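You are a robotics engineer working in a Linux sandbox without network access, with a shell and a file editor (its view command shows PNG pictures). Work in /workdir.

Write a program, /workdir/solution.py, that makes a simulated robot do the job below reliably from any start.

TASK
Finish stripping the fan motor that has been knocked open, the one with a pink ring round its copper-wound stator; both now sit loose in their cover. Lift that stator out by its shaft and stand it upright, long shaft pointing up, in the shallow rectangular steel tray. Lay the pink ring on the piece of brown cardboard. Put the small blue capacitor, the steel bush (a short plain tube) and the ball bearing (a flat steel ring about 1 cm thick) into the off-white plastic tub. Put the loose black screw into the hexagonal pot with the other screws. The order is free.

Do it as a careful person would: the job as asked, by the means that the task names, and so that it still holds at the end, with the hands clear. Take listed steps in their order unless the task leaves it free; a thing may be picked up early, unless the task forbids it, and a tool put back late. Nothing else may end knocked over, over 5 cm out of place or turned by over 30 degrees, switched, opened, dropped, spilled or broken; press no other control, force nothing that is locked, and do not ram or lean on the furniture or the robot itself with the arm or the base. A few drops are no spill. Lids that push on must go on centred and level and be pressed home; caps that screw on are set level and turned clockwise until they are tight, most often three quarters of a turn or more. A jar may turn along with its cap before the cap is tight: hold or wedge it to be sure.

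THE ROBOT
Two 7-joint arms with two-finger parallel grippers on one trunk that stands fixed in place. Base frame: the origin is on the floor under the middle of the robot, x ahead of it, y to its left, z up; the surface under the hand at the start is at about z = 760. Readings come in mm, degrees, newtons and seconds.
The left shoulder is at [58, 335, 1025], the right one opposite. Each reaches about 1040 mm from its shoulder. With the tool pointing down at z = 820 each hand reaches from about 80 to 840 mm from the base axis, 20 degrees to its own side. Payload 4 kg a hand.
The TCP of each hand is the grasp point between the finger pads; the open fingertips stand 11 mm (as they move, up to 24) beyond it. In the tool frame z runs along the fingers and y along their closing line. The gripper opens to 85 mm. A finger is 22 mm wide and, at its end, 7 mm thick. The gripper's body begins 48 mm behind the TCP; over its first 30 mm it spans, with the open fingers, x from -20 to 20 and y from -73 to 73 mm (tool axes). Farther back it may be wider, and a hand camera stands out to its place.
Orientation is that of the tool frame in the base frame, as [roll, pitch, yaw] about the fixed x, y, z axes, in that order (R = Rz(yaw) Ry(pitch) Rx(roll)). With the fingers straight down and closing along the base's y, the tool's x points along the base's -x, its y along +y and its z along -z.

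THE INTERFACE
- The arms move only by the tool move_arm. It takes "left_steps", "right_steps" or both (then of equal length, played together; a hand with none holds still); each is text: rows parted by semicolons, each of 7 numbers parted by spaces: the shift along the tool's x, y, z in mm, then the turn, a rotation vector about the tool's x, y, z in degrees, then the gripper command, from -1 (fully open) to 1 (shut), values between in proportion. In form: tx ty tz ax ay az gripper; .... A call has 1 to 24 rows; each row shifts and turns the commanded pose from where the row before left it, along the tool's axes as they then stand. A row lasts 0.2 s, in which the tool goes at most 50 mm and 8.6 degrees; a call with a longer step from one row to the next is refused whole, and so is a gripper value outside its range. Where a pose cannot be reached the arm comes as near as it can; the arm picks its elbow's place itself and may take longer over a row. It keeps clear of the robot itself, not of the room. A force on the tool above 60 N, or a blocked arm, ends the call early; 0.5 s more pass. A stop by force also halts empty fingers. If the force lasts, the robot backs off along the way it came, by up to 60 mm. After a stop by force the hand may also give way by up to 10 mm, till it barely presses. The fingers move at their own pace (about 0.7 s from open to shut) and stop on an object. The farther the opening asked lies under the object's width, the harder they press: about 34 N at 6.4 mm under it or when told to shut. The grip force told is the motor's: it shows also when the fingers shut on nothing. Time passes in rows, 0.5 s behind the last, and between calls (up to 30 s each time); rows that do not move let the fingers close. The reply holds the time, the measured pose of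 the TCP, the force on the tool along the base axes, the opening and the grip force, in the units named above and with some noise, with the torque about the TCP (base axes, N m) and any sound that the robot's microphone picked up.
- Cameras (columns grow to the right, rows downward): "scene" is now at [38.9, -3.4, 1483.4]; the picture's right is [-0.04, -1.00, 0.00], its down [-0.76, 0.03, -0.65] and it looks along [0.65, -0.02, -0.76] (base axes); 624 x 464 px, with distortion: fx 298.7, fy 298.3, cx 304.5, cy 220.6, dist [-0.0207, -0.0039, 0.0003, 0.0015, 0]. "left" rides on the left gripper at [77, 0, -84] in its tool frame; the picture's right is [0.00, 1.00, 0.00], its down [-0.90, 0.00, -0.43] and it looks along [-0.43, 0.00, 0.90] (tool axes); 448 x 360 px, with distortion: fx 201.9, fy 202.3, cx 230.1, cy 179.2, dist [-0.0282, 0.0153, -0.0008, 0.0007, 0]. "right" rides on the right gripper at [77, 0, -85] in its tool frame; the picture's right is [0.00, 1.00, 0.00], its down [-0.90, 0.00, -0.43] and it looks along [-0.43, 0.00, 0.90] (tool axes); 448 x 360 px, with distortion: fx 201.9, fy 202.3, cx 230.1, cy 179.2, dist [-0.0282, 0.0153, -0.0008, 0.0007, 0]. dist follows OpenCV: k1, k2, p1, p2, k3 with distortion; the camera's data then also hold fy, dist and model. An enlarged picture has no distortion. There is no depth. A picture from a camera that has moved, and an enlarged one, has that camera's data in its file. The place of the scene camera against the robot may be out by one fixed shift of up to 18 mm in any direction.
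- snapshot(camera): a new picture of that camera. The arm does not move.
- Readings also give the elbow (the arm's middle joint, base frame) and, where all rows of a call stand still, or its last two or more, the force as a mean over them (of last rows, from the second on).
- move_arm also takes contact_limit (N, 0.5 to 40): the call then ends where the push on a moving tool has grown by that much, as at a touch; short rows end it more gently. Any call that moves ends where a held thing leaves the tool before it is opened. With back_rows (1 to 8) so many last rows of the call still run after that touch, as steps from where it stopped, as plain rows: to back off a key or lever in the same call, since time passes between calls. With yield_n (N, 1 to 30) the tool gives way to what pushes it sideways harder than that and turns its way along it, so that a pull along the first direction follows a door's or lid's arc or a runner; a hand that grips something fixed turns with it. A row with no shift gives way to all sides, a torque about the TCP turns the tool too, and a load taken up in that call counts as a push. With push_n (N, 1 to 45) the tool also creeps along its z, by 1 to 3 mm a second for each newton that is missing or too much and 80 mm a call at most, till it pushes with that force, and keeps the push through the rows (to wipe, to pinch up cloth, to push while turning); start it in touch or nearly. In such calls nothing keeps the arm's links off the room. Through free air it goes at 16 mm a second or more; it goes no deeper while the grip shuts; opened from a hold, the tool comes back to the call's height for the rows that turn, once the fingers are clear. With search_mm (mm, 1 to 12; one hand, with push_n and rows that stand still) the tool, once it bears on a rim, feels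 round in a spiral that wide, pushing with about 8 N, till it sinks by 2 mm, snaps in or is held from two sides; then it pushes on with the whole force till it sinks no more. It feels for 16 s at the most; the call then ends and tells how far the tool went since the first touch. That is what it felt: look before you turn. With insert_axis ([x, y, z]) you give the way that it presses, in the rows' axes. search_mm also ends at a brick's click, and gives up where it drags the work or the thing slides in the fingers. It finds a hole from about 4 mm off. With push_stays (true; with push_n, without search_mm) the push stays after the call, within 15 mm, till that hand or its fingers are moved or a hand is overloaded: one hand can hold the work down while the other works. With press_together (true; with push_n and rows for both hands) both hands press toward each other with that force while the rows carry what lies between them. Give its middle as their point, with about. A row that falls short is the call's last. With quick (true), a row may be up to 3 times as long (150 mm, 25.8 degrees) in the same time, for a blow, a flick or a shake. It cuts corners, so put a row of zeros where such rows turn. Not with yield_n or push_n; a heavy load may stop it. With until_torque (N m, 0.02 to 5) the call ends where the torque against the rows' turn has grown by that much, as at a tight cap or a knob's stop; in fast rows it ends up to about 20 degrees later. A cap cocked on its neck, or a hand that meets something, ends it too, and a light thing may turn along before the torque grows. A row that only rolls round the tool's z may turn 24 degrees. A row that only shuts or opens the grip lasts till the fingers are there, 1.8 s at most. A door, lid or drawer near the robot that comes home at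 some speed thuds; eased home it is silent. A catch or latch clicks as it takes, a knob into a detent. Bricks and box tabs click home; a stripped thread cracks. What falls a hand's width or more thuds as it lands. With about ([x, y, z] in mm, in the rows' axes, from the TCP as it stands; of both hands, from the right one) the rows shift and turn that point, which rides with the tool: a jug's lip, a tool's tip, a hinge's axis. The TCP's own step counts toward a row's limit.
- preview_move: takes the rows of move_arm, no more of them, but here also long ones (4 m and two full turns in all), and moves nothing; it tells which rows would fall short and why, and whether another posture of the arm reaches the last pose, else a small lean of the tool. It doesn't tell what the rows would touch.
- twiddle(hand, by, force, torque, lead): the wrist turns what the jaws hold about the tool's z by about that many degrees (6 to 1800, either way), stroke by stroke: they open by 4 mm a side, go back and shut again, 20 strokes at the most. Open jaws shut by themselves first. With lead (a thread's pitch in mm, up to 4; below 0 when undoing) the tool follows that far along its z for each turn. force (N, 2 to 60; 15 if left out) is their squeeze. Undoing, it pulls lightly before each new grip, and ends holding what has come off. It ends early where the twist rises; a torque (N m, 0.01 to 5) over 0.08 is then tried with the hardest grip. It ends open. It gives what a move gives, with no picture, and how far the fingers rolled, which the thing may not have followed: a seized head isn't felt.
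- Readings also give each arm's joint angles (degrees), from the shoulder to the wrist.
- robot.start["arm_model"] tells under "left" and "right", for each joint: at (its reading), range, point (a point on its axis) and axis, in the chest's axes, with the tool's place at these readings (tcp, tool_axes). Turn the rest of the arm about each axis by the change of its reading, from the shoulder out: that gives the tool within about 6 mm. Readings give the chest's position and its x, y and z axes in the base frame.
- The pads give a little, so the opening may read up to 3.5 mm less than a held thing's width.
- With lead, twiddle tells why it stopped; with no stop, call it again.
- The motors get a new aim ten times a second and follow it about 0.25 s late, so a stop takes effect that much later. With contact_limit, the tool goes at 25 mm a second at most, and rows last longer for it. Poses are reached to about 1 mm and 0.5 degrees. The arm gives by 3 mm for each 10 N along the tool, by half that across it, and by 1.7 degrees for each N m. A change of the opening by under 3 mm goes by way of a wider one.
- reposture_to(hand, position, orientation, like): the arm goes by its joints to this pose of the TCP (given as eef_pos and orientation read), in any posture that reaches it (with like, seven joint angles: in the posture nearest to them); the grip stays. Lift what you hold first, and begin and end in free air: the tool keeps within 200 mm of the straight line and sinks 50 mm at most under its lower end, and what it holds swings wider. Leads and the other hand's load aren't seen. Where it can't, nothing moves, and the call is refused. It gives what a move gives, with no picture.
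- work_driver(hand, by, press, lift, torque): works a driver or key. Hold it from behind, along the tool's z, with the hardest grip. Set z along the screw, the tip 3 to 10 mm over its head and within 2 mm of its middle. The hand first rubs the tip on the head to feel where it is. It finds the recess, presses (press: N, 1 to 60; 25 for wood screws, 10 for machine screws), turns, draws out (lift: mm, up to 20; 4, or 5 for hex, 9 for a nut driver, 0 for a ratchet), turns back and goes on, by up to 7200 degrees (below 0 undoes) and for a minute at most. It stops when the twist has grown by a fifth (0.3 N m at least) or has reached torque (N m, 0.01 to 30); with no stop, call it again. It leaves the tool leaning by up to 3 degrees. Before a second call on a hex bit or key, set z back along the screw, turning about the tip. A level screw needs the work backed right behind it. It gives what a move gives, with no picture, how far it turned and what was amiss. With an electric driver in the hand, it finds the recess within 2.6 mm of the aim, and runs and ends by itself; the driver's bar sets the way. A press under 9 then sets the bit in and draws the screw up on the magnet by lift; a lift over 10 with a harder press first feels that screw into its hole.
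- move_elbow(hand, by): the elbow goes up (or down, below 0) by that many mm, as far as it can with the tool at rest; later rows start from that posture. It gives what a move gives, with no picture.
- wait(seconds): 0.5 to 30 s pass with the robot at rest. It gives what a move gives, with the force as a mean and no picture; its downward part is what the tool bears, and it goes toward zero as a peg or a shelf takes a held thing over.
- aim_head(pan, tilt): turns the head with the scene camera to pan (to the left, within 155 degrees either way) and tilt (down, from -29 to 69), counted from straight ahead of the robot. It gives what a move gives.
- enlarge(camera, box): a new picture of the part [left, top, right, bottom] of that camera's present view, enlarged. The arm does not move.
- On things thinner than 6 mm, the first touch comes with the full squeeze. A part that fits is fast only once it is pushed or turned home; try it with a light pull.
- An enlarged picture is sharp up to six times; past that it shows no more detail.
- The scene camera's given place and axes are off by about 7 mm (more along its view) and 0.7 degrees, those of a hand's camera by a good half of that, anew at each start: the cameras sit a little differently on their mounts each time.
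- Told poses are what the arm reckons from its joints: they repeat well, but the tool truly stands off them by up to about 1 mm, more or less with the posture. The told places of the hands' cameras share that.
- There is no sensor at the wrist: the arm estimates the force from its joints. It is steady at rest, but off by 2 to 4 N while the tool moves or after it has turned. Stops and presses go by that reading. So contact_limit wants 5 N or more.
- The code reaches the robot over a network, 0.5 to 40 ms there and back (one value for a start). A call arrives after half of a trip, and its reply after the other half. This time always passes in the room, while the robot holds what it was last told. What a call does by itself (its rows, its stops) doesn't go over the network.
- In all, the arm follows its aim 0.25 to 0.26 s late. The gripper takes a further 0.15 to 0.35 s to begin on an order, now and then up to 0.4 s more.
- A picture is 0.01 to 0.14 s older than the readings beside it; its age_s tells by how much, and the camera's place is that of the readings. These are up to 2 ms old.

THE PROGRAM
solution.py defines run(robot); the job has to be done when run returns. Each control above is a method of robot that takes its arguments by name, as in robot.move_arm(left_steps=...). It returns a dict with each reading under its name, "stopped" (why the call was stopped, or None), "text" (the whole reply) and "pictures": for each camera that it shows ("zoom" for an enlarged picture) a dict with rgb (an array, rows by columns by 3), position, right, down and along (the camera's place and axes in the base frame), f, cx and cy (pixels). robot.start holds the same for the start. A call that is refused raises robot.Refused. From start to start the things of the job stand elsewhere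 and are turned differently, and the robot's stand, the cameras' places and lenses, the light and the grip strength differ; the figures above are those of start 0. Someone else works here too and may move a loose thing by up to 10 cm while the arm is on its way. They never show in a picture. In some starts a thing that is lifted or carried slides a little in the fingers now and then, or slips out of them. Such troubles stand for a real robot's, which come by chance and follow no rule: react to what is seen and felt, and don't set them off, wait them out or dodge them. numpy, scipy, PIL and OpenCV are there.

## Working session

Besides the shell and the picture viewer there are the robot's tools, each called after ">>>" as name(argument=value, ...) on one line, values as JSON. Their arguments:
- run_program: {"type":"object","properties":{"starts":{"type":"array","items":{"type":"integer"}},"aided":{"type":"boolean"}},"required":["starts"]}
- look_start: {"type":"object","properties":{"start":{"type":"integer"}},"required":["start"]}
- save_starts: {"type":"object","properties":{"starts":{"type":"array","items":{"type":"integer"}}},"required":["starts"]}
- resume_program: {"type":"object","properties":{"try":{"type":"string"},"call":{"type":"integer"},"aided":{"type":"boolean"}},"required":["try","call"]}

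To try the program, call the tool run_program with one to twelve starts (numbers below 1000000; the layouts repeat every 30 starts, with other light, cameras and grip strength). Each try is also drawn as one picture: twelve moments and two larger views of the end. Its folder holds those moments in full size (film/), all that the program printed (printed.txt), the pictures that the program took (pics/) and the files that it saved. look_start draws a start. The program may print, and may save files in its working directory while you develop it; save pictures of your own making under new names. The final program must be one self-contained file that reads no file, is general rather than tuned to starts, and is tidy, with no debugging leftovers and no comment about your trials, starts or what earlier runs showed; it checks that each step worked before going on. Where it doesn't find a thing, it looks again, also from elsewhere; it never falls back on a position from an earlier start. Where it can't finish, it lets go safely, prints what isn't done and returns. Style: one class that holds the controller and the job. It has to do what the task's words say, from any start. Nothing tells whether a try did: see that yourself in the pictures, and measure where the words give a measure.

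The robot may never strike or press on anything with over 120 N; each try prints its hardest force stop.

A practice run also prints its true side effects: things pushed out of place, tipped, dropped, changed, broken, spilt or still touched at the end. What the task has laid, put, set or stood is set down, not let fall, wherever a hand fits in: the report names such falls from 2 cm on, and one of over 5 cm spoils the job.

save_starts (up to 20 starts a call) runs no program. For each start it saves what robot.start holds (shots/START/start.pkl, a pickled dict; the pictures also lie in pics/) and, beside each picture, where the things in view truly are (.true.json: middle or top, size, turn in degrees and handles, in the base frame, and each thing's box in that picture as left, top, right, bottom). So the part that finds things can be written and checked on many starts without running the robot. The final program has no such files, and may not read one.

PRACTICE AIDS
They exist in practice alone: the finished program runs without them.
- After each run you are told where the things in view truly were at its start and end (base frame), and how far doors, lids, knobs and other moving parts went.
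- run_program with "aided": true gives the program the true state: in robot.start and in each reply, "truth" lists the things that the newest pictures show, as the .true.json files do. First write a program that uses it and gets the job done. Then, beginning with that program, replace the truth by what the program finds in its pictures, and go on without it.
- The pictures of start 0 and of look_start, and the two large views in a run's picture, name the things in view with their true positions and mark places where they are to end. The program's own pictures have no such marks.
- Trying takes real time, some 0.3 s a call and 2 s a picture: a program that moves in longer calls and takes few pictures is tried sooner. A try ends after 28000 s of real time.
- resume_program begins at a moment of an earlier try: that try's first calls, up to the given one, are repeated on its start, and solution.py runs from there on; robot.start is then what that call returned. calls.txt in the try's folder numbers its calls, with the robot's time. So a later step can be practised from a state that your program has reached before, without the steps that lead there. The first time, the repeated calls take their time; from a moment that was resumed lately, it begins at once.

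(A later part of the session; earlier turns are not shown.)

>>> run_program(starts=[1,2,3,10,13,17], aided=true)

```text
start 1: the program crashed; ended at 281 s after 194 calls; force stops 0; side effects: fan rotor is still touched; picture: runs/011_start1/film.png
truly, at the start (base frame, mm): burnt fan stator middle [450.0, -20.0, 837.0], turned -90.0 degrees; parts tray top [834.0, 434.0, 764.0], turned 102.0 degrees; old fan rotor ring middle [450.0, -20.0, 792.0], turned -90.0 degrees; cardboard piece middle [902.0, 105.0, 762.0], turned -12.0 degrees; old capacitor middle [663.0, 215.0, 770.0], turned 159.0 degrees; plastic tub middle [493.0, 316.0, 803.0], turned 82.0 degrees; steel bush middle [484.0, 176.0, 770.0], turned 161.0 degrees; ball bearing middle [687.0, 268.0, 765.0], turned -157.0 degrees; thick cover screw middle [469.0, -338.0, 765.0], turned -110.0 degrees; hexagonal pot middle [607.0, -15.0, 780.0], turned -84.0 degrees; slot insulating paper middle [600.0, 362.0, 760.0], its own corners [[554.0, 377.0, 760.0], [595.0, 314.0, 760.0], [646.0, 347.0, 760.0], [605.0, 410.0, 760.0]], 100% lying open; leather wallet middle [572.0, 462.0, 774.0], turned -104.0 degrees; rewound fan bottom cover middle [450.0, -20.0, 778.0], turned -90.0 degrees; long screwdriver middle [502.0, -162.0, 773.0], turned 41.0 degrees; long-nose pliers handle middle [493.0, -232.0, 764.0], turned to 24.0 degrees (shut 0.0, open 24.0); rewound fan stator middle [490.0, 620.0, 837.0], turned -90.0 degrees
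truly, at the end (base frame, mm): burnt fan stator middle [833.0, 434.0, 836.0], turned -27.0 degrees; old fan rotor ring middle [816.0, 133.0, 832.0], turned -57.0 degrees; cardboard piece middle [902.0, 105.0, 762.0], turned -12.0 degrees; old capacitor middle [513.0, 320.0, 779.0], turned 174.0 degrees; plastic tub middle [491.0, 316.0, 803.0], turned 83.0 degrees; steel bush middle [479.0, 338.0, 779.0], turned -172.0 degrees; thick cover screw middle [610.0, -12.0, 788.0], turned -152.0 degrees; hexagonal pot middle [607.0, -15.0, 780.0], turned -84.0 degrees; thin screwdriver middle [629.0, 74.0, 766.0], turned 37.0 degrees; combination pliers handle middle [680.0, -107.0, 767.0], turned to 0.0 degrees (shut 0.0, open 32.0); combination pliers middle [699.0, -114.0, 767.0], turned 36.0 degrees; grey fan top cover middle [792.0, -172.0, 833.0], turned -50.0 degrees; grey fan stator middle [792.0, -172.0, 853.0], turned -50.0 degrees; grey fan bottom cover middle [792.0, -172.0, 794.0], turned -50.0 degrees; short screwdriver middle [626.0, -102.0, 770.0], turned 52.0 degrees; notebook middle [760.0, -209.0, 768.0], turned -130.0 degrees
truly, parts that move: long-nose pliers handle turns from 0 (shut) to 24 (open) degrees: 24 at the start, 24 to 24 on the way, 24 at the end; winder crank turns from 0 (shut) to 360 (open) degrees: 0 at the start, 0 to 0 on the way, 0 at the end; combination pliers handle turns from 0 (shut) to 32 (open) degrees: 0 at the start, 0 to 0 on the way, 0 at the end
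.0, 13.9, 879.4] err [ 0.1  0.1 -0.4] F [0.5, 0.3, 0.6] w 30.0 0.1 q [-16  44 -43 138  50 -28  16] E [ 337  419 1329]
move | 271.7 [376.4, 14.0, 847.3] err [-0.2  0.2 -0.4] F [2.1, 0.1, 0.8] w 30.0 0.1 q [-12  49 -36 138  47 -33  23] E [ 367  402 1304]
move | 273.6 [377.7, 13.5, 820.8] err [ 0.5 -0.1  0.3] F [-1.2, 0.3, 1.1] w 30.0 0.0 q [ -9  54 -32 138  46 -37  28] E [ 391  391 1278]
grip 0 | 274.7 [377.5, 13.5, 820.8] err [ 0.3 -0.1  0.3] F [-1.2, 0.7, 1.4] w 12.0 26.8 q [-10  54 -32 138  46 -37  28] E [ 391  392 1278]
move | 276.4 [376.4, 13.6, 844.7] err [-0.2 -0.   0. ] F [-0.9, -0.5, -5.4] w 12.0 26.7 q [-12  50 -36 139  46 -34  24] E [ 370  400 1301]
    TRUTH ring [449.  25. 832.] -90.0 0 [819.0, 845.0]
FAR 29.80282412734553 -30.0 65
move | 280.7 [761.0, 84.0, 845.2] err [-0.4 -0.6  0.3] F [-2.4, -0.5, -6.0] w 12.3 26.7 q [-16  62 -42  89  47  -6   4] E [ 415  439 1224]
SWIVEL 36 65
REPOSTURE
real 453.73180747032166
Traceback (most recent call last):
  File "solution.py", line 213, in run
    try: j.run()
         ~~~~~^^
  File "solution.py", line 209, in run
    s.stator(); s.unseat(); s.ring(); s.survey(); s.show(*NAMES)
                            ~~~~~~^^
  File "solution.py", line 203, in ring
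    if lost or s.carry_far(h,'ring','cardboard',at(s.T['cardboard']['c'],765),R.T@(foot-g),55,.6,55):
               ~~~~~~~~~~~^^^^^^^^^^^^^^^^^^^^^^^^^^^^^^^^^^^^^^^^^^^^^^^^^^^^^^^^^^^^^^^^^^^^^^^^^^
  File "solution.py", line 174, in carry_far
    s.repost(h,w,R,q); s.say(h,'elbow %s'%E.round())
    ~~~~~~~~^^^^^^^^^
  File "solution.py", line 90, in repost
    print('REPOSTURE'); s.call('reposture_to',hand=h,position=p.tolist(),orientation=Rotation.from_matrix(R).as_euler('xyz',degrees=True).tolist(),like=q.tolist())
                        ~~~~~~^^^^^^^^^^^^^^^^^^^^^^^^^^^^^^^^^^^^^^^^^^^^^^^^^^^^^^^^^^^^^^^^^^^^^^^^^^^^^^^^^^^^^^^^^^^^^^^^^^^^^^^^^^^^^^^^^^^^^^^^^^^^^^^^^^^^^
  File "solution.py", line 27, in call
    rep=s.note(getattr(s.robot,name)(**k))
               ~~~~~~~~~~~~~~~~~~~~~^^^^^
Refused: it found no way there; nothing moved

start 2: the program ran to its end; ended at 339 s after 236 calls; force stops 0; side effects: cardboard was pushed out of place; picture: runs/011_start2/film.png
truly, at the start (base frame, mm): burnt fan stator middle [450.0, 30.0, 837.0], turned -90.0 degrees; parts tray top [848.0, 443.0, 764.0], turned 157.0 degrees; old fan rotor ring middle [450.0, 30.0, 792.0], turned -90.0 degrees; cardboard piece middle [850.0, 150.0, 762.0], turned -98.0 degrees; old capacitor middle [595.0, 216.0, 770.0], turned -41.0 degrees; plastic tub middle [455.0, 292.0, 803.0], turned -101.0 degrees; steel bush middle [391.0, 440.0, 770.0], turned 92.0 degrees; ball bearing middle [670.0, 382.0, 765.0], turned -156.0 degrees; thick cover screw middle [469.0, -288.0, 765.0], turned -110.0 degrees; hexagonal pot middle [607.0, 35.0, 780.0], turned -84.0 degrees; rewound fan bottom cover middle [450.0, 30.0, 778.0], turned -90.0 degrees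; long screwdriver middle [502.0, -112.0, 773.0], turned 41.0 degrees; long-nose pliers handle middle [493.0, -182.0, 764.0], turned to 24.0 degrees (shut 0.0, open 24.0); short screwdriver middle [625.0, -52.0, 770.0], turned 52.0 degrees; claw hammer middle [476.0, -237.0, 784.0], turned -162.0 degrees; long-nose pliers middle [529.0, -188.0, 764.0], turned 68.0 degrees
truly, at the end (base frame, mm): burnt fan stator middle [847.0, 444.0, 836.0], turned -29.0 degrees; old fan rotor ring middle [966.0, 119.0, 776.0], turned -60.0 degrees; cardboard piece middle [1067.0, 89.0, 762.0], turned -131.0 degrees; old capacitor middle [475.0, 296.0, 774.0], turned -26.0 degrees; plastic tub middle [454.0, 292.0, 803.0], turned -101.0 degrees; steel bush middle [445.0, 315.0, 774.0], turned 86.0 degrees; hexagonal pot middle [628.0, 16.0, 780.0], turned -92.0 degrees; winding wire spool middle [486.0, -541.0, 787.0], turned -90.0 degrees; rewound fan stator middle [490.0, 670.0, 837.0], turned -90.0 degrees; bunch of burnt copper wire middle [546.0, -391.0, 879.0], turned 180.0 degrees; steel pin middle [422.0, -511.0, 762.0], turned 60.0 degrees; burnt fan bottom cover middle [490.0, 670.0, 778.0], turned -70.0 degrees; bunch of burnt copper wire middle [584.0, -391.0, 879.0], turned -90.0 degrees; bunch of burnt copper wire middle [546.0, -353.0, 879.0], turned 90.0 degrees; steel pin middle [448.0, -485.0, 762.0], turned 40.0 degrees; winder crank middle [563.0, -374.0, 867.0], turned to 0.0 degrees (shut 0.0, open 360.0)
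truly, parts that move: long-nose pliers handle turns from 0 (shut) to 24 (open) degrees: 24 at the start, 24 to 24 on the way, 24 at the end; combination pliers handle turns from 0 (shut) to 32 (open) degrees: 0 at the start, 0 to 0 on the way, 0 at the end; winder crank turns from 0 (shut) to 360 (open) degrees: 0 at the start, 0 to 0 on the way, 0 at the end
anged by as much as was asked; the commanded pose now lies on the row's line, as far along as the tool got", 'stopped in row 9 (left hand)': "the force on the tool changed by as much as was asked; the commanded pose now lies on the row's line, as far along as the tool got"}
move | 321.6 [909.2, 68.0, 803.8] err [-0.3 -0.4 -0. ] F [0.6, -1.6, 0.7] w 10.3 23.0 q [  4  74 -10  48 -62  25  90] E [ 463  306 1144]
    TRUTH ring [966. 119. 776.] -60.0 3 [758.0, 793.0]
    TRUTH cardboard [1067.   89.  762.] -131.0 0 [760.0, 765.0]
grip 28 | 322.7 [909.1, 68.0, 803.8] err [-0.4 -0.4 -0. ] F [0.7, -1.0, 0.4] w 28.4 0.1 q [  4  74 -10  48 -62  25  90] E [ 463  306 1144]
move | 324.3 [909.6, 67.8, 848.3] err [ 0.  -0.3 -0.3] F [0.1, -0.5, 0.1] w 27.9 0.1 q [  5  70  -6  49 -60  28  84] E [ 453  299 1173]
move | 326.1 [813.5, 98.2, 878.8] err [-0.3  0.1  0.1] F [1.6, 0.2, 0.5] w 27.9 0.1 q [ -8  58 -26  78 -72  14 110] E [ 410  384 1252]
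grip 85 | 327.8 [813.6, 98.1, 879.0] err [-0.2 -0.   0.3] F [1.5, 0.1, 0.3] w 85.1 0.0 q [ -8  58 -26  78 -72  14 110] E [ 410  384 1252]
move | 329.3 [813.8, 98.8, 999.6] err [-0.   0.3 -0.2] F [0.6, -0.7, -0.4] w 85.1 0.1 q [  1  45 -10  73 -59  28  83] E [ 357  331 1323]
travel [  2  56 -35  45  39  47 -17] | 331.3 [884.5, 134.8, 1000.3] err [ 0.  -0.3  0.2] F [0.8, -0.2, -1.5] w 85.1 0.1 q [ 26  56  40  45 -45  49  20] E [ 378  181 1257]
    TRUTH ring [966. 119. 776.] -60.0 3 [758.0, 793.0]
    TRUTH cardboard [1067.   89.  762.] -131.0 0 [760.0, 765.0]
REPOSTURE
travel [-81  20 -62  82  18  88   0] | 336.7 [380.3, 580.6, 1099.8] err [0. 0. 0.] F [0.3, -1.9, -2.1] w 85.1 0.0 q [-80  24 -65  80  21  89  -2] E [  78  493 1413]
REPOSTURE
travel [-81  20 -62  82  18  88   0] | 337.5 [380.4, -580.1, 1099.8] err [0. 0. 0.] F [0.0, -1.5, 1.1] w 27.9 0.0 q [-78  22 -60  81  18  88   0] E [  82 -480 1417]
    TRUTH stator [847. 444. 836.] -29.0 0 [764.0, 909.0]
    TRUTH tray [848. 443. 764.] 157.0 None None
    TRUTH ring [966. 119. 776.] -60.0 3 [758.0, 793.0]
    TRUTH cardboard [1067.   89.  762.] -131.0 0 [760.0, 765.0]
    TRUTH capacitor [475. 296. 774.] -26.0 49 [760.0, 788.0]
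    TRUTH tub [454. 292. 803.] -101.0 0 [760.0, 847.0]
    TRUTH bush [445. 315. 774.] 86.0 0 [764.0, 784.0]
    TRUTH bearing [444. 278. 769.] -123.0 0 [764.0, 775.0]
    TRUTH screw [631.  18. 787.] -165.0 21 [778.0, 796.0]
    TRUTH pot [628.  16. 780.] -92.0 0 [760.0, 800.0]
    TRUTH cover [439.  25. 778.] -98.0 0 [760.0, 796.0]
real 579.4680483341217

start 3: the program ran to its end; ended at 321 s after 221 calls; force stops 0; side effects: none; picture: runs/011_start3/film.png
truly, at the start (base frame, mm): burnt fan stator middle [450.0, 30.0, 837.0], turned -90.0 degrees; parts tray top [751.0, 467.0, 764.0], turned 94.0 degrees; old fan rotor ring middle [450.0, 30.0, 792.0], turned -90.0 degrees; cardboard piece middle [843.0, 170.0, 762.0], turned -9.0 degrees; old capacitor middle [591.0, 236.0, 770.0], turned -143.0 degrees; plastic tub middle [418.0, 301.0, 803.0], turned -91.0 degrees; steel bush middle [421.0, 196.0, 770.0], turned 80.0 degrees; ball bearing middle [669.0, 303.0, 765.0], turned 110.0 degrees; thick cover screw middle [469.0, -288.0, 765.0], turned -110.0 degrees; hexagonal pot middle [607.0, 35.0, 780.0], turned -84.0 degrees; leather wallet middle [572.0, 512.0, 774.0], turned -104.0 degrees; slot insulating paper middle [600.0, 412.0, 760.0], its own corners [[555.0, 427.0, 760.0], [595.0, 364.0, 760.0], [646.0, 397.0, 760.0], [605.0, 460.0, 760.0]], 100% lying open; rewound fan bottom cover middle [450.0, 30.0, 778.0], turned -90.0 degrees; long screwdriver middle [502.0, -112.0, 773.0], turned 41.0 degrees; rewound fan stator middle [490.0, 670.0, 837.0], turned -90.0 degrees; burnt fan bottom cover middle [490.0, 670.0, 778.0], turned -70.0 degrees
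truly, at the end (base frame, mm): burnt fan stator middle [751.0, 467.0, 836.0], turned -24.0 degrees; old fan rotor ring middle [843.0, 171.0, 777.0], turned -57.0 degrees; cardboard piece middle [843.0, 170.0, 762.0], turned -9.0 degrees; old capacitor middle [441.0, 299.0, 779.0], turned 173.0 degrees; plastic tub middle [418.0, 299.0, 803.0], turned -90.0 degrees; steel bush middle [412.0, 322.0, 779.0], turned 111.0 degrees; ball bearing middle [411.0, 288.0, 769.0], turned 164.0 degrees; hexagonal pot middle [607.0, 35.0, 780.0], turned -84.0 degrees; winding wire spool middle [486.0, -541.0, 787.0], turned -90.0 degrees; bunch of burnt copper wire middle [546.0, -391.0, 879.0], turned 180.0 degrees; rewound fan stator middle [490.0, 670.0, 837.0], turned -90.0 degrees; steel pin middle [422.0, -511.0, 762.0], turned 60.0 degrees; burnt fan bottom cover middle [490.0, 670.0, 778.0], turned -70.0 degrees; bunch of burnt copper wire middle [584.0, -391.0, 879.0], turned -90.0 degrees; bunch of burnt copper wire middle [546.0, -353.0, 879.0], turned 90.0 degrees; steel pin middle [448.0, -485.0, 762.0], turned 40.0 degrees
truly, parts that move: long-nose pliers handle turns from 0 (shut) to 24 (open) degrees: 24 at the start, 24 to 24 on the way, 24 at the end; combination pliers handle turns from 0 (shut) to 32 (open) degrees: 0 at the start, 0 to 0 on the way, 0 at the end; winder crank turns from 0 (shut) to 360 (open) degrees: 0 at the start, 0 to 0 on the way, 0 at the end
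e on the tool changed by as much as was asked; the commanded pose now lies on the row's line, as far along as the tool got", 'stopped in row 16 (left hand)': "the force on the tool changed by as much as was asked; the commanded pose now lies on the row's line, as far along as the tool got"}
move | 303.9 [789.1, 119.3, 789.0] err [-0.7 -0.1 -0. ] F [-0.4, 2.3, -3.3] w 12.8 23.9 q [-25  79 -59  84 -52 -11 120] E [ 431  509 1113]
    TRUTH ring [842. 171. 777.] -57.0 0 [765.0, 790.0]
    TRUTH cardboard [843. 170. 762.] -9.0 0 [760.0, 765.0]
grip 28 | 305.1 [790.1, 119.4, 789.0] err [ 0.3 -0.  -0. ] F [-1.4, 0.3, 0.6] w 27.6 0.1 q [-24  78 -59  84 -52 -11 120] E [ 431  508 1114]
move | 306.6 [789.7, 119.2, 833.7] err [-0.1 -0.1 -0.2] F [-1.5, 2.6, 0.3] w 27.6 0.0 q [-23  70 -54  85 -59  -6 118] E [ 421  490 1171]
move | 308.1 [693.8, 148.0, 864.6] err [0.  0.4 0.4] F [0.6, 2.4, 0.1] w 27.6 0.0 q [-37  72 -70 106 -49 -22 114] E [ 373  575 1162]
grip 85 | 309.6 [693.9, 147.8, 864.3] err [0.1 0.2 0.1] F [0.9, 1.4, -0.5] w 84.8 0.1 q [-37  72 -70 106 -49 -22 114] E [ 373  575 1163]
move | 311.6 [694.4, 147.0, 1000.7] err [ 0.3 -0.3  0.4] F [-0.8, 1.0, 1.8] w 84.8 0.0 q [-23  36 -37 101 -72  12 108] E [ 282  430 1368]
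travel [  2  53 -35  38  30  78 -11] | 314.2 [770.4, 182.9, 999.3] err [ 0.   0.3 -0.4] F [-0.7, 1.2, 2.1] w 84.8 0.0 q [ 22  53  37  38 -31  79  11] E [ 374  207 1276]
    TRUTH ring [843. 171. 777.] -57.0 0 [765.0, 790.0]
    TRUTH cardboard [843. 170. 762.] -9.0 0 [760.0, 765.0]
REPOSTURE
travel [-81  20 -62  82  18  88   0] | 319.3 [380.1, 580.2, 1100.1] err [0. 0. 0.] F [-0.7, 2.1, -0.5] w 84.8 0.1 q [-77  21 -57  80  17  88   1] E [  84  474 1419]
REPOSTURE
travel [-81  20 -62  82  18  88   0] | 320.2 [380.5, -579.8, 1100.1] err [0. 0. 0.] F [0.9, 0.3, -1.5] w 27.6 0.1 q [-78  22 -59  81  18  88   0] E [  83 -477 1418]
    TRUTH stator [751. 467. 836.] -24.0 0 [764.0, 909.0]
    TRUTH tray [751. 467. 764.] 94.0 None None
    TRUTH ring [843. 171. 777.] -57.0 0 [765.0, 790.0]
    TRUTH cardboard [843. 170. 762.] -9.0 0 [760.0, 765.0]
    TRUTH capacitor [441. 299. 779.] 173.0 18 [763.0, 796.0]
    TRUTH tub [418. 299. 803.] -90.0 0 [760.0, 847.0]
    TRUTH bush [412. 322. 779.] 111.0 21 [762.0, 795.0]
    TRUTH bearing [411. 288. 769.] 164.0 0 [764.0, 775.0]
    TRUTH screw [610.  38. 787.] -144.0 9 [780.0, 794.0]
    TRUTH pot [607.  35. 780.] -84.0 0 [760.0, 800.0]
    TRUTH cover [448.  29. 778.] -92.0 0 [760.0, 796.0]
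real 552.5888257026672

start 10: the program ran to its end; ended at 345 s after 241 calls; force stops 0; side effects: none; picture: runs/011_start10/film.png
truly, at the start (base frame, mm): burnt fan stator middle [500.0, -70.0, 837.0], turned -90.0 degrees; parts tray top [844.0, 372.0, 764.0], turned -166.0 degrees; old fan rotor ring middle [500.0, -70.0, 792.0], turned -90.0 degrees; cardboard piece middle [948.0, 173.0, 762.0], turned -9.0 degrees; old capacitor middle [621.0, 249.0, 770.0], turned -164.0 degrees; plastic tub middle [498.0, 222.0, 803.0], turned 23.0 degrees; steel bush middle [474.0, 95.0, 770.0], turned -54.0 degrees; ball bearing middle [629.0, 117.0, 765.0], turned -59.0 degrees; thick cover screw middle [519.0, -388.0, 765.0], turned -110.0 degrees; hexagonal pot middle [657.0, -65.0, 780.0], turned -84.0 degrees; rewound fan bottom cover middle [500.0, -70.0, 778.0], turned -90.0 degrees; long screwdriver middle [552.0, -212.0, 773.0], turned 41.0 degrees; long-nose pliers handle middle [543.0, -282.0, 764.0], turned to 24.0 degrees (shut 0.0, open 24.0); short screwdriver middle [675.0, -152.0, 770.0], turned 52.0 degrees; claw hammer middle [526.0, -337.0, 784.0], turned -162.0 degrees; long-nose pliers middle [579.0, -288.0, 764.0], turned 68.0 degrees
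truly, at the end (base frame, mm): burnt fan stator middle [844.0, 373.0, 836.0], turned -31.0 degrees; old fan rotor ring middle [948.0, 174.0, 777.0], turned -47.0 degrees; cardboard piece middle [948.0, 173.0, 762.0], turned -9.0 degrees; old capacitor middle [516.0, 219.0, 779.0], turned 161.0 degrees; plastic tub middle [494.0, 222.0, 803.0], turned 22.0 degrees; steel bush middle [486.0, 244.0, 779.0], turned -38.0 degrees; hexagonal pot middle [657.0, -65.0, 780.0], turned -84.0 degrees; bunch of burnt copper wire middle [596.0, -491.0, 879.0], turned 180.0 degrees; bunch of burnt copper wire middle [596.0, -453.0, 879.0], turned 90.0 degrees; rewound fan stator middle [540.0, 570.0, 837.0], turned -90.0 degrees; winder crank middle [613.0, -474.0, 867.0], turned to 0.0 degrees (shut 0.0, open 360.0); bunch of burnt copper wire middle [634.0, -491.0, 879.0], turned -90.0 degrees; winding wire middle [469.0, -558.0, 761.0]; steel pin middle [472.0, -611.0, 762.0], turned 60.0 degrees; winding wire spool middle [536.0, -641.0, 787.0], turned -90.0 degrees; bunch of burnt copper wire middle [634.0, -453.0, 879.0], turned 0.0 degrees
truly, parts that move: long-nose pliers handle turns from 0 (shut) to 24 (open) degrees: 24 at the start, 24 to 24 on the way, 24 at the end; winder crank turns from 0 (shut) to 360 (open) degrees: 0 at the start, 0 to 0 on the way, 0 at the end; combination pliers handle turns from 0 (shut) to 32 (open) degrees: 0 at the start, 0 to 0 on the way, 0 at the end
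 as much as was asked; the commanded pose now lies on the row's line, as far along as the tool got", 'stopped in row 16 (left hand)': "the force on the tool changed by as much as was asked; the commanded pose now lies on the row's line, as far along as the tool got"}
move | 320.5 [901.5, 115.1, 790.5] err [-0.5  0.3 -0. ] F [-0.5, -0.1, -1.8] w 12.1 20.8 q [-16  86 -65  58 -96 -17 168] E [ 461  451 1061]
    TRUTH ring [948. 174. 777.] -47.0 0 [765.0, 790.0]
    TRUTH cardboard [948. 173. 762.] -9.0 0 [760.0, 765.0]
grip 28 | 322.4 [901.6, 114.9, 789.6] err [-0.4  0.1 -0.9] F [-0.7, -0.9, -1.0] w 27.9 0.1 q [-16  86 -65  58 -96 -17 168] E [ 462  451 1061]
move | 324.1 [901.8, 115.1, 835.1] err [-0.1  0.2 -0.2] F [0.1, -0.7, -1.7] w 27.9 0.1 q [-16  83 -68  59 -99 -21 170] E [ 457  455 1084]
move | 325.7 [804.4, 139.8, 865.1] err [-0.3  0.1 -0.1] F [0.3, -1.9, -2.4] w 27.9 0.1 q [-27  74 -67  86 -67 -21 130] E [ 415  520 1147]
grip 85 | 327.6 [804.5, 139.7, 865.2] err [-0.2 -0.  -0. ] F [-0.6, -1.3, -2.7] w 85.1 0.0 q [-27  74 -67  86 -67 -21 130] E [ 415  520 1147]
move | 329.3 [804.3, 139.6, 999.8] err [-0.2 -0.1 -0.1] F [-1.3, -0.7, -2.9] w 85.1 0.0 q [-28  63 -75  80 -99 -28 155] E [ 385  513 1220]
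REPOSTURE
travel [ -2  52 -36  46  35  61 -15] | 338.6 [822.7, 191.4, 1000.0] err [0. 0. 0.] F [0.9, -2.3, -1.4] w 85.1 0.0 q [ -2  53 -36  46  34  60 -14] E [ 392  346 1283]
    TRUTH ring [948. 174. 777.] -47.0 0 [765.0, 790.0]
    TRUTH cardboard [948. 173. 762.] -9.0 0 [760.0, 765.0]
REPOSTURE
travel [-81  20 -62  82  18  88   0] | 342.6 [379.7, 580.0, 1100.0] err [0. 0. 0.] F [0.1, -1.1, -1.3] w 85.1 0.1 q [-77  21 -58  81  18  88   1] E [  83  472 1420]
REPOSTURE
travel [-81  20 -62  82  18  88   0] | 343.5 [379.9, -579.9, 1099.9] err [0. 0. 0.] F [-1.5, -1.9, -0.1] w 27.9 0.1 q [-78  21 -59  81  18  88   0] E [  82 -475 1419]
    TRUTH stator [844. 373. 836.] -31.0 0 [764.0, 909.0]
    TRUTH tray [844. 372. 764.] -166.0 None None
    TRUTH ring [948. 174. 777.] -47.0 0 [765.0, 790.0]
    TRUTH cardboard [948. 173. 762.] -9.0 0 [760.0, 765.0]
    TRUTH capacitor [516. 219. 779.] 161.0 46 [760.0, 798.0]
    TRUTH tub [494. 222. 803.] 22.0 0 [760.0, 847.0]
    TRUTH bush [486. 244. 779.] -38.0 23 [761.0, 797.0]
    TRUTH bearing [484. 211. 769.] 34.0 0 [764.0, 775.0]
    TRUTH screw [660. -61. 788.] -152.0 31 [779.0, 797.0]
    TRUTH pot [657. -65. 780.] -84.0 0 [760.0, 800.0]
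    TRUTH cover [500. -70. 778.] -90.0 0 [760.0, 796.0]
real 545.6257164478302

start 13: the program ran to its end; ended at 323 s after 218 calls; force stops 0; side effects: none; picture: runs/011_start13/film.png
truly, at the start (base frame, mm): burnt fan stator middle [500.0, -70.0, 837.0], turned -90.0 degrees; parts tray top [913.0, 341.0, 764.0], turned -72.0 degrees; old fan rotor ring middle [500.0, -70.0, 792.0], turned -90.0 degrees; cardboard piece middle [937.0, 33.0, 762.0], turned -164.0 degrees; old capacitor middle [512.0, 81.0, 770.0], turned -100.0 degrees; plastic tub middle [516.0, 243.0, 803.0], turned 98.0 degrees; steel bush middle [525.0, 142.0, 770.0], turned 144.0 degrees; ball bearing middle [631.0, 117.0, 765.0], turned -98.0 degrees; hexagonal pot middle [657.0, -65.0, 780.0], turned -84.0 degrees; rewound fan bottom cover middle [500.0, -70.0, 778.0], turned -90.0 degrees; long screwdriver middle [552.0, -212.0, 773.0], turned 41.0 degrees; slot insulating paper middle [650.0, 312.0, 760.0], its own corners [[605.0, 327.0, 760.0], [645.0, 264.0, 760.0], [696.0, 297.0, 760.0], [655.0, 360.0, 760.0]], 100% lying open; leather wallet middle [622.0, 412.0, 774.0], turned -104.0 degrees
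truly, at the end (base frame, mm): burnt fan stator middle [912.0, 341.0, 836.0], turned -27.0 degrees; old fan rotor ring middle [939.0, 33.0, 777.0], turned -55.0 degrees; cardboard piece middle [937.0, 33.0, 762.0], turned -164.0 degrees; old capacitor middle [536.0, 245.0, 774.0], turned -53.0 degrees; plastic tub middle [514.0, 244.0, 803.0], turned 99.0 degrees; steel bush middle [504.0, 267.0, 779.0], turned 152.0 degrees; hexagonal pot middle [657.0, -65.0, 780.0], turned -84.0 degrees; bunch of burnt copper wire middle [596.0, -491.0, 879.0], turned 180.0 degrees; bunch of burnt copper wire middle [596.0, -453.0, 879.0], turned 90.0 degrees; rewound fan stator middle [540.0, 570.0, 837.0], turned -90.0 degrees; winder crank middle [613.0, -474.0, 867.0], turned to 0.0 degrees (shut 0.0, open 360.0); bunch of burnt copper wire middle [634.0, -491.0, 879.0], turned -90.0 degrees; winding wire middle [469.0, -558.0, 761.0]; steel pin middle [472.0, -611.0, 762.0], turned 60.0 degrees; winding wire spool middle [536.0, -641.0, 787.0], turned -90.0 degrees; bunch of burnt copper wire middle [634.0, -453.0, 879.0], turned 0.0 degrees
truly, parts that move: winder crank turns from 0 (shut) to 360 (open) degrees: 0 at the start, 0 to 0 on the way, 0 at the end; long-nose pliers handle turns from 0 (shut) to 24 (open) degrees: 24 at the start, 24 to 24 on the way, 24 at the end; combination pliers handle turns from 0 (shut) to 32 (open) degrees: 0 at the start, 0 to 0 on the way, 0 at the end
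 changed by as much as was asked; the commanded pose now lies on the row's line, as far along as the tool got", 'stopped in row 17 (left hand)': "the force on the tool changed by as much as was asked; the commanded pose now lies on the row's line, as far along as the tool got"}
move | 305.9 [885.1, -16.1, 789.7] err [0.2 0.6 0. ] F [-0.8, -1.3, -2.1] w 11.9 28.2 q [ -4  89 -70  49  76  21   1] E [ 479  369 1038]
    TRUTH ring [938.  34. 777.] -54.0 0 [765.0, 790.0]
    TRUTH cardboard [937.  33. 762.] -164.0 0 [760.0, 765.0]
grip 28 | 308.0 [885.3, -16.0, 788.7] err [ 0.4  0.7 -1. ] F [-0.6, -1.0, 1.0] w 27.5 0.0 q [ -4  90 -72  48  75  22   4] E [ 479  369 1033]
move | 309.5 [885.0, -15.9, 834.3] err [ 0.   0.4 -0.2] F [-0.5, -1.9, 1.0] w 27.5 0.0 q [ -4  86 -73  49  73  25   3] E [ 477  372 1063]
move | 311.4 [793.2, 23.3, 863.7] err [ 0.2  0.3 -0.4] F [-0.9, 0.1, 0.1] w 27.5 0.1 q [ -6  62 -38  79  76  -2 -33] E [ 427  375 1226]
grip 85 | 313.0 [793.4, 23.4, 863.8] err [ 0.4  0.4 -0.3] F [-1.0, -0.2, 0.8] w 85.3 0.1 q [ -6  62 -38  79  76  -2 -33] E [ 427  375 1226]
move | 314.7 [792.6, 23.2, 999.8] err [-0.2  0.1 -0.1] F [-1.0, -0.2, -1.0] w 85.3 0.0 q [-15  62 -68  74  67  25 -13] E [ 412  436 1230]
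travel [  8  55 -35  39  34  64 -12] | 316.7 [812.9, 79.0, 999.3] err [ 0.2 -0.  -0.3] F [-0.2, -0.4, 1.0] w 85.3 0.0 q [  4  61 -58  38  56  69 -18] E [ 424  311 1236]
    TRUTH ring [939.  33. 777.] -55.0 0 [765.0, 790.0]
    TRUTH cardboard [937.  33. 762.] -164.0 0 [760.0, 765.0]
REPOSTURE
travel [-81  20 -62  82  18  88   0] | 321.0 [379.7, 579.6, 1100.4] err [0. 0. 0.] F [-0.2, -1.5, 0.1] w 85.3 0.0 q [-77  21 -58  81  18  88   1] E [  83  473 1420]
REPOSTURE
travel [-81  20 -62  82  18  88   0] | 321.9 [380.0, -580.3, 1100.0] err [0. 0. 0.] F [0.6, -1.0, -1.8] w 27.5 0.1 q [-79  22 -60  80  19  88   0] E [  82 -481 1417]
    TRUTH stator [912. 341. 836.] -27.0 0 [764.0, 909.0]
    TRUTH tray [913. 341. 764.] -72.0 None None
    TRUTH ring [939.  33. 777.] -55.0 0 [765.0, 790.0]
    TRUTH cardboard [937.  33. 762.] -164.0 0 [760.0, 765.0]
    TRUTH capacitor [536. 245. 774.] -53.0 18 [761.0, 787.0]
    TRUTH tub [514. 244. 803.] 99.0 0 [760.0, 847.0]
    TRUTH bush [504. 267. 779.] 152.0 23 [761.0, 797.0]
    TRUTH bearing [505. 234. 769.] -5.0 0 [764.0, 775.0]
    TRUTH screw [660. -63. 787.] -166.0 13 [780.0, 795.0]
    TRUTH pot [657. -65. 780.] -84.0 0 [760.0, 800.0]
    TRUTH cover [500. -70. 778.] -90.0 0 [760.0, 796.0]
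real 564.7043282985687

start 17: the program ran to its end; ended at 352 s after 230 calls; force stops 1, the hardest at 60 N; side effects: tub was pushed out of place; tub was dropped, not set down; picture: runs/011_start17/film.png
truly, at the start (base frame, mm): burnt fan stator middle [500.0, -70.0, 837.0], turned -90.0 degrees; parts tray top [930.0, 297.0, 764.0], turned -157.0 degrees; old fan rotor ring middle [500.0, -70.0, 792.0], turned -90.0 degrees; cardboard piece middle [922.0, 72.0, 762.0], turned 10.0 degrees; old capacitor middle [641.0, 223.0, 770.0], turned 109.0 degrees; plastic tub middle [510.0, 252.0, 803.0], turned 160.0 degrees; steel bush middle [631.0, 167.0, 770.0], turned 88.0 degrees; ball bearing middle [607.0, 116.0, 765.0], turned 96.0 degrees; thick cover screw middle [519.0, -388.0, 765.0], turned -110.0 degrees; hexagonal pot middle [657.0, -65.0, 780.0], turned -84.0 degrees; rewound fan bottom cover middle [500.0, -70.0, 778.0], turned -90.0 degrees; long screwdriver middle [552.0, -212.0, 773.0], turned 41.0 degrees; long-nose pliers handle middle [543.0, -282.0, 764.0], turned to 24.0 degrees (shut 0.0, open 24.0); short screwdriver middle [675.0, -152.0, 770.0], turned 52.0 degrees; thin screwdriver middle [679.0, 24.0, 766.0], turned 37.0 degrees; claw hammer middle [526.0, -337.0, 784.0], turned -162.0 degrees
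truly, at the end (base frame, mm): burnt fan stator middle [930.0, 299.0, 836.0], turned -30.0 degrees; old fan rotor ring middle [923.0, 71.0, 777.0], turned -52.0 degrees; cardboard piece middle [922.0, 72.0, 762.0], turned 10.0 degrees; old capacitor middle [671.0, 330.0, 770.0], turned -160.0 degrees; plastic tub middle [734.0, 363.0, 803.0], turned -31.0 degrees; hexagonal pot middle [657.0, -65.0, 780.0], turned -84.0 degrees; bunch of burnt copper wire middle [596.0, -491.0, 879.0], turned 180.0 degrees; bunch of burnt copper wire middle [596.0, -453.0, 879.0], turned 90.0 degrees; rewound fan stator middle [540.0, 570.0, 837.0], turned -90.0 degrees; winder crank middle [613.0, -474.0, 867.0], turned to 0.0 degrees (shut 0.0, open 360.0); bunch of burnt copper wire middle [634.0, -491.0, 879.0], turned -90.0 degrees; winding wire middle [469.0, -558.0, 761.0]; steel pin middle [472.0, -611.0, 762.0], turned 60.0 degrees; winding wire spool middle [536.0, -641.0, 787.0], turned -90.0 degrees; bunch of burnt copper wire middle [634.0, -453.0, 879.0], turned 0.0 degrees; steel pin middle [498.0, -585.0, 762.0], turned 40.0 degrees
truly, parts that move: long-nose pliers handle turns from 0 (shut) to 24 (open) degrees: 24 at the start, 24 to 24 on the way, 24 at the end; winder crank turns from 0 (shut) to 360 (open) degrees: 0 at the start, 0 to 0 on the way, 0 at the end; combination pliers handle turns from 0 (shut) to 32 (open) degrees: 0 at the start, 0 to 0 on the way, 0 at the end
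 changed by as much as was asked; the commanded pose now lies on the row's line, as far along as the tool got", 'stopped in row 17 (left hand)': "the force on the tool changed by as much as was asked; the commanded pose now lies on the row's line, as far along as the tool got"}
move | 327.8 [871.7, 19.0, 789.5] err [-0.  -0.4 -0. ] F [1.9, 0.4, -2.4] w 12.1 26.4 q [ -9  86 -64  58 -94 -16 164] E [ 473  402 1063]
    TRUTH ring [923.  72. 777.] -52.0 0 [765.0, 790.0]
    TRUTH cardboard [922.  72. 762.] 10.0 0 [760.0, 765.0]
grip 28 | 328.9 [871.9, 19.0, 789.8] err [ 0.2 -0.4  0.3] F [-0.3, 0.5, -0.4] w 27.5 0.1 q [ -9  86 -65  58 -95 -17 166] E [ 473  403 1061]
move | 330.4 [872.5, 19.8, 834.4] err [ 0.4  0.2 -0.1] F [-1.6, -1.7, -2.3] w 27.5 0.1 q [ -9  83 -68  59 -98 -21 168] E [ 470  407 1084]
move | 332.7 [778.6, 54.5, 864.0] err [-0.1 -0.5 -0.2] F [-0.3, -1.3, -1.6] w 27.5 0.0 q [-20  74 -68  85 -67 -22 130] E [ 436  478 1143]
grip 85 | 334.2 [778.3, 54.6, 863.3] err [-0.4 -0.4 -0.9] F [-0.7, -1.1, -1.3] w 85.2 0.1 q [-20  75 -68  85 -66 -22 130] E [ 436  478 1142]
move | 336.1 [778.0, 55.4, 999.3] err [-0.3  0.2 -0.4] F [-0.2, 1.6, 0.0] w 85.2 0.1 q [-21  64 -76  80 -99 -28 156] E [ 405  476 1217]
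REPOSTURE
travel [  4  51 -37  50  35  59 -16] | 345.3 [792.9, 103.1, 998.9] err [0. 0. 0.] F [-1.2, 0.5, -0.4] w 85.2 0.1 q [  5  52 -35  48  34  59 -15] E [ 386  310 1290]
    TRUTH ring [923.  71. 777.] -52.0 0 [765.0, 790.0]
    TRUTH cardboard [922.  72. 762.] 10.0 0 [760.0, 765.0]
REPOSTURE
travel [-81  20 -62  82  18  88   0] | 349.6 [380.0, 579.3, 1099.9] err [0. 0. 0.] F [-2.8, 1.3, -1.2] w 85.2 0.0 q [-77  21 -57  81  17  88   1] E [  84  472 1420]
REPOSTURE
travel [-81  20 -62  82  18  88   0] | 350.5 [380.0, -580.4, 1099.9] err [0. 0. 0.] F [0.1, 1.5, -0.6] w 27.5 0.0 q [-79  22 -60  80  19  88   0] E [  82 -481 1417]
    TRUTH stator [930. 299. 836.] -30.0 0 [764.0, 909.0]
    TRUTH tray [930. 297. 764.] -157.0 None None
    TRUTH ring [923.  71. 777.] -52.0 0 [765.0, 790.0]
    TRUTH cardboard [922.  72. 762.] 10.0 0 [760.0, 765.0]
    TRUTH capacitor [671. 330. 770.] -160.0 54 [756.0, 784.0]
    TRUTH tub [734. 363. 803.] -31.0 0 [760.0, 847.0]
    TRUTH bush [721. 344. 779.] -86.0 90 [757.0, 802.0]
    TRUTH bearing [753. 361. 769.] 14.0 0 [764.0, 775.0]
    TRUTH screw [660. -63. 787.] -167.0 14 [780.0, 795.0]
    TRUTH pot [657. -65. 780.] -84.0 0 [760.0, 800.0]
    TRUTH cover [500. -70. 778.] -90.0 0 [760.0, 796.0]
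real 612.061306476593
```

```bash
cd /workdir; for D in $(ls -d runs/* | tail -6); do echo $D; grep -E "MOVED|LOST|AGAIN|DEPTH|FAR|SWIVEL|TORQUE|real|left the|out of reach|Error" $D/printed.txt | cut -c1-130 | tr '\n' ';'; echo; done
```

```text
runs/011_start1
DEPTH screw -7.7999999999999545;DEPTH bearing 24.4147117092025;DEPTH bush 25.926501566782107;DEPTH capacitor 34.81437345597524;FAR 26.374173012203666 -20.0 75;SWIVEL 33 75;TORQUE 26.60798176337025;FAR 29.80282412734553 -30.0 65;SWIVEL 36 65;real 453.73180747032166;
runs/011_start10
DEPTH screw -8.499999999999998;  MOVED bearing [629. 117. 765.] [599.  66. 765.] 85.2;AGAIN;  MOVED bearing [597.  63. 765.] [590.  52. 765.] 86.6;    move_arm {'stopped': 'stopped in row 8 (left hand): the held thing left the tool; the commanded pose is now the measured one',;LOST;DEPTH bearing 23.198140616958014;DEPTH bush 23.432723422770906;DEPTH capacitor 33.637211351345805;FAR 26.612639814839223 -20.0 75;SWIVEL 27 75;TORQUE 26.799080271092052;FAR 31.55405677251692 -25.0 65;SWIVEL 33 65;TORQUE 31.457919821223783;real 545.6257164478302;
runs/011_start13
DEPTH screw -7.700000000000045;DEPTH bearing 24.135452117465032;DEPTH bush 23.582872307298715;DEPTH capacitor 34.5780794744363;FAR 30.644730953061824 -15.0 75;SWIVEL 24 75;TORQUE 30.904112918590638;FAR 33.1017556794262 -25.0 60;SWIVEL 36 60;TORQUE 32.79616457325692;real 564.7043282985687;
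runs/011_start17
DEPTH screw -8.600000000000021;DEPTH bearing 22.842938189329754;DEPTH bush 26.969490938434376;  MOVED tub [510. 252. 804.] [519. 230. 878.] 130.4;  MOVED bearing [501. 242. 769.] [511. 219. 844.] 130.4;  MOVED tub [519. 229. 879.] [519. 230. 979.] 142.7;  MOVED bush [512. 249. 854.] [513. 250. 954.] 142.7;  MOVED bearing [511. 219. 844.] [511. 219. 945.] 142.7;  MOVED tub [519. 230. 979.] [473. 246. 985.] 146.6;  MOVED bush [513. 250. 954.] [464. 246. 952.] 146.6;  MOVED bearing [511. 219. 945.] [492. 230. 958.] 146.6;  MOVED tub [473. 246. 985.] [602. 232. 985.] 150.9;  MOVED bush [464. 247. 952.] [592. 233. 952.] 150.9;  MOVED bearing [492. 230. 958.] [621. 216. 958.] 150.9;  MOVED capacitor [641. 223. 770.] [674. 236. 770.] 151.8;  MOVED tub [602. 232. 985.] [640. 209. 814.] 151.8;  MOVED bush [592. 232. 952.] [623. 219. 786.] 151.8;  MOVED bearing [621. 216. 958.] [631. 196. 774.] 151.8;  MOVED capacitor [674. 236. 770.] [665. 257. 770.] 156.0;  MOVED tub [640. 209. 814.] [649. 201. 803.] 156.0;  MOVED bush [623. 219. 785.] [639. 223. 779.] 156.0;  MOVED bearing [631. 196. 774.] [654. 196. 769.] 156.0;AGAIN;  MOVED capacitor [665. 257. 770.] [667. 277. 770.] 158.2;  MOVED tub [649. 201. 803.] [664. 214. 803.] 158.2;  MOVED bush [639. 223. 779.] [651. 234. 779.] 158.2;  MOVED bearing [654. 196. 769.] [669. 209. 769.] 158.2;  MOVED capacitor [667. 277. 770.] [669. 302. 770.] 172.1;  MOVED tub [666. 217. 803.] [669. 230. 804.] 172.1;  MOVED bush [650. 237. 782.] [654. 250. 781.] 172.1;  MOVED bearing [671. 212. 769.] [676. 222. 770.] 172.1;  MOVED tub [669. 230. 804.] [667. 230. 889.] 174.0;  MOVED bush [654. 250. 781.] [652. 251. 868.] 174.0;  MOVED bearing [676. 222. 770.] [673. 224. 854.] 174.0;  MOVED tub [667. 230. 889.] [644. 185. 897.] 175.5;  MOVED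 bush [652. 251. 868.] [638. 208. 872.] 175.5;  MOVED bearing [673. 224. 854.] [655. 176. 865.] 175.5;  MOVED tub [644. 185. 897.] [621. 141. 897.] 176.8;  MOVED bush [638. 208. 872.] [616. 163. 872.] 176.8;  MOVED bearing [655. 176. 865.] [628. 131. 863.] 176.8;  MOVED tub [621. 141. 897.] [641. 138. 831.] 179.0;  MOVED bush [616. 163. 872.] [635. 160. 805.] 179.0;  MOVED bearing [628. 131. 863.] [644. 127. 796.] 179.0;  MOVED tub [641. 138. 831.] [648. 138. 814.] 182.1;  MOVED bush [635. 160. 805.] [642. 160. 788.] 182.1;  MOVED bearing [644. 127. 796.] [650. 126. 778.] 182.1;DEPTH capacitor 34.23871495742098;  MOVED tub [646. 138. 815.] [650. 137. 803.] 184.0;  MOVED bush [640. 160. 790.] [635. 155. 779.] 184.0;  MOVED bearing [648. 127. 779.] [642. 124. 769.] 184.0;FAR 31.75429425864826 -14.999999999999998 75;  MOVED capacitor [669. 302. 770.] [671. 330. 770.] 216.0;  MOVED tub [649. 137. 803.] [734. 363. 803.] 216.0;  MOVED bush [634. 154. 779.] [721. 344. 779.] 216.0;  MOVED bearing [642. 123. 769.] [753. 361. 769.] 216.0;SWIVEL 24 75;TORQUE 31.95236597267576;FAR 31.438172295621207 -25.000000000000004 65;SWIVEL 33 65;TORQUE 31.305635428511064;real 612.061306476593;
runs/011_start2
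DEPTH screw -6.500000000000002;DEPTH bearing 23.351312341774726;DEPTH bush 23.83146647756315;DEPTH capacitor 34.84710924285324;FAR 27.246445578601808 -20.0 75;SWIVEL 33 75;TORQUE 27.413378493454523;FAR 26.30416373042155 -30.0 70;  MOVED screw [610.  38. 787.] [625.  24. 787.] 280.7;  MOVED pot [607.  35. 780.] [622.  21. 780.] 280.7;    move_arm {'stopped': 'stopped in row 10 (left hand): the held thing left the tool; the commanded pose is now the measured one';LOST;  MOVED cover [446.  30. 778.] [444.  30. 790.] 299.1;  MOVED ring [580. 152. 779.] [585. 148. 779.] 300.4;  MOVED cover [443.  30. 790.] [439.  25. 778.] 302.9;FAR 26.30416373042155 -30.0 70;  MOVED cardboard [850. 150. 762.] [893. 152. 762.] 305.7;  MOVED screw [626.  23. 787.] [632.  18. 787.] 305.7;SWIVEL 30 70;  MOVED cardboard [896. 153. 762.] [965. 114. 762.] 316.3;TORQUE 27.604573594073884;  MOVED cardboard [965. 114. 762.] [1067.   89.  762.] 319.2;real 579.4680483341217;
runs/011_start3
DEPTH screw -6.700000000000047;DEPTH bearing 23.22223211305172;DEPTH bush 25.585271504291427;DEPTH capacitor 35.08485808177442;FAR 22.2574261064596 -20.0 80;SWIVEL 33 80;TORQUE 22.30035894056719;    move_arm {'stopped': 'stopped in row 7 (left hand): the held thing left the tool; the commanded pose is now the measured one',;    move_arm {'stopped': 'stopped in row 1 (left hand): the held thing left the tool; the commanded pose is now the measured one',;FAR 25.731531558307076 -30.000000000000004 70;SWIVEL 30 70;TORQUE 26.57913521939366;real 552.5888257026672;
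```

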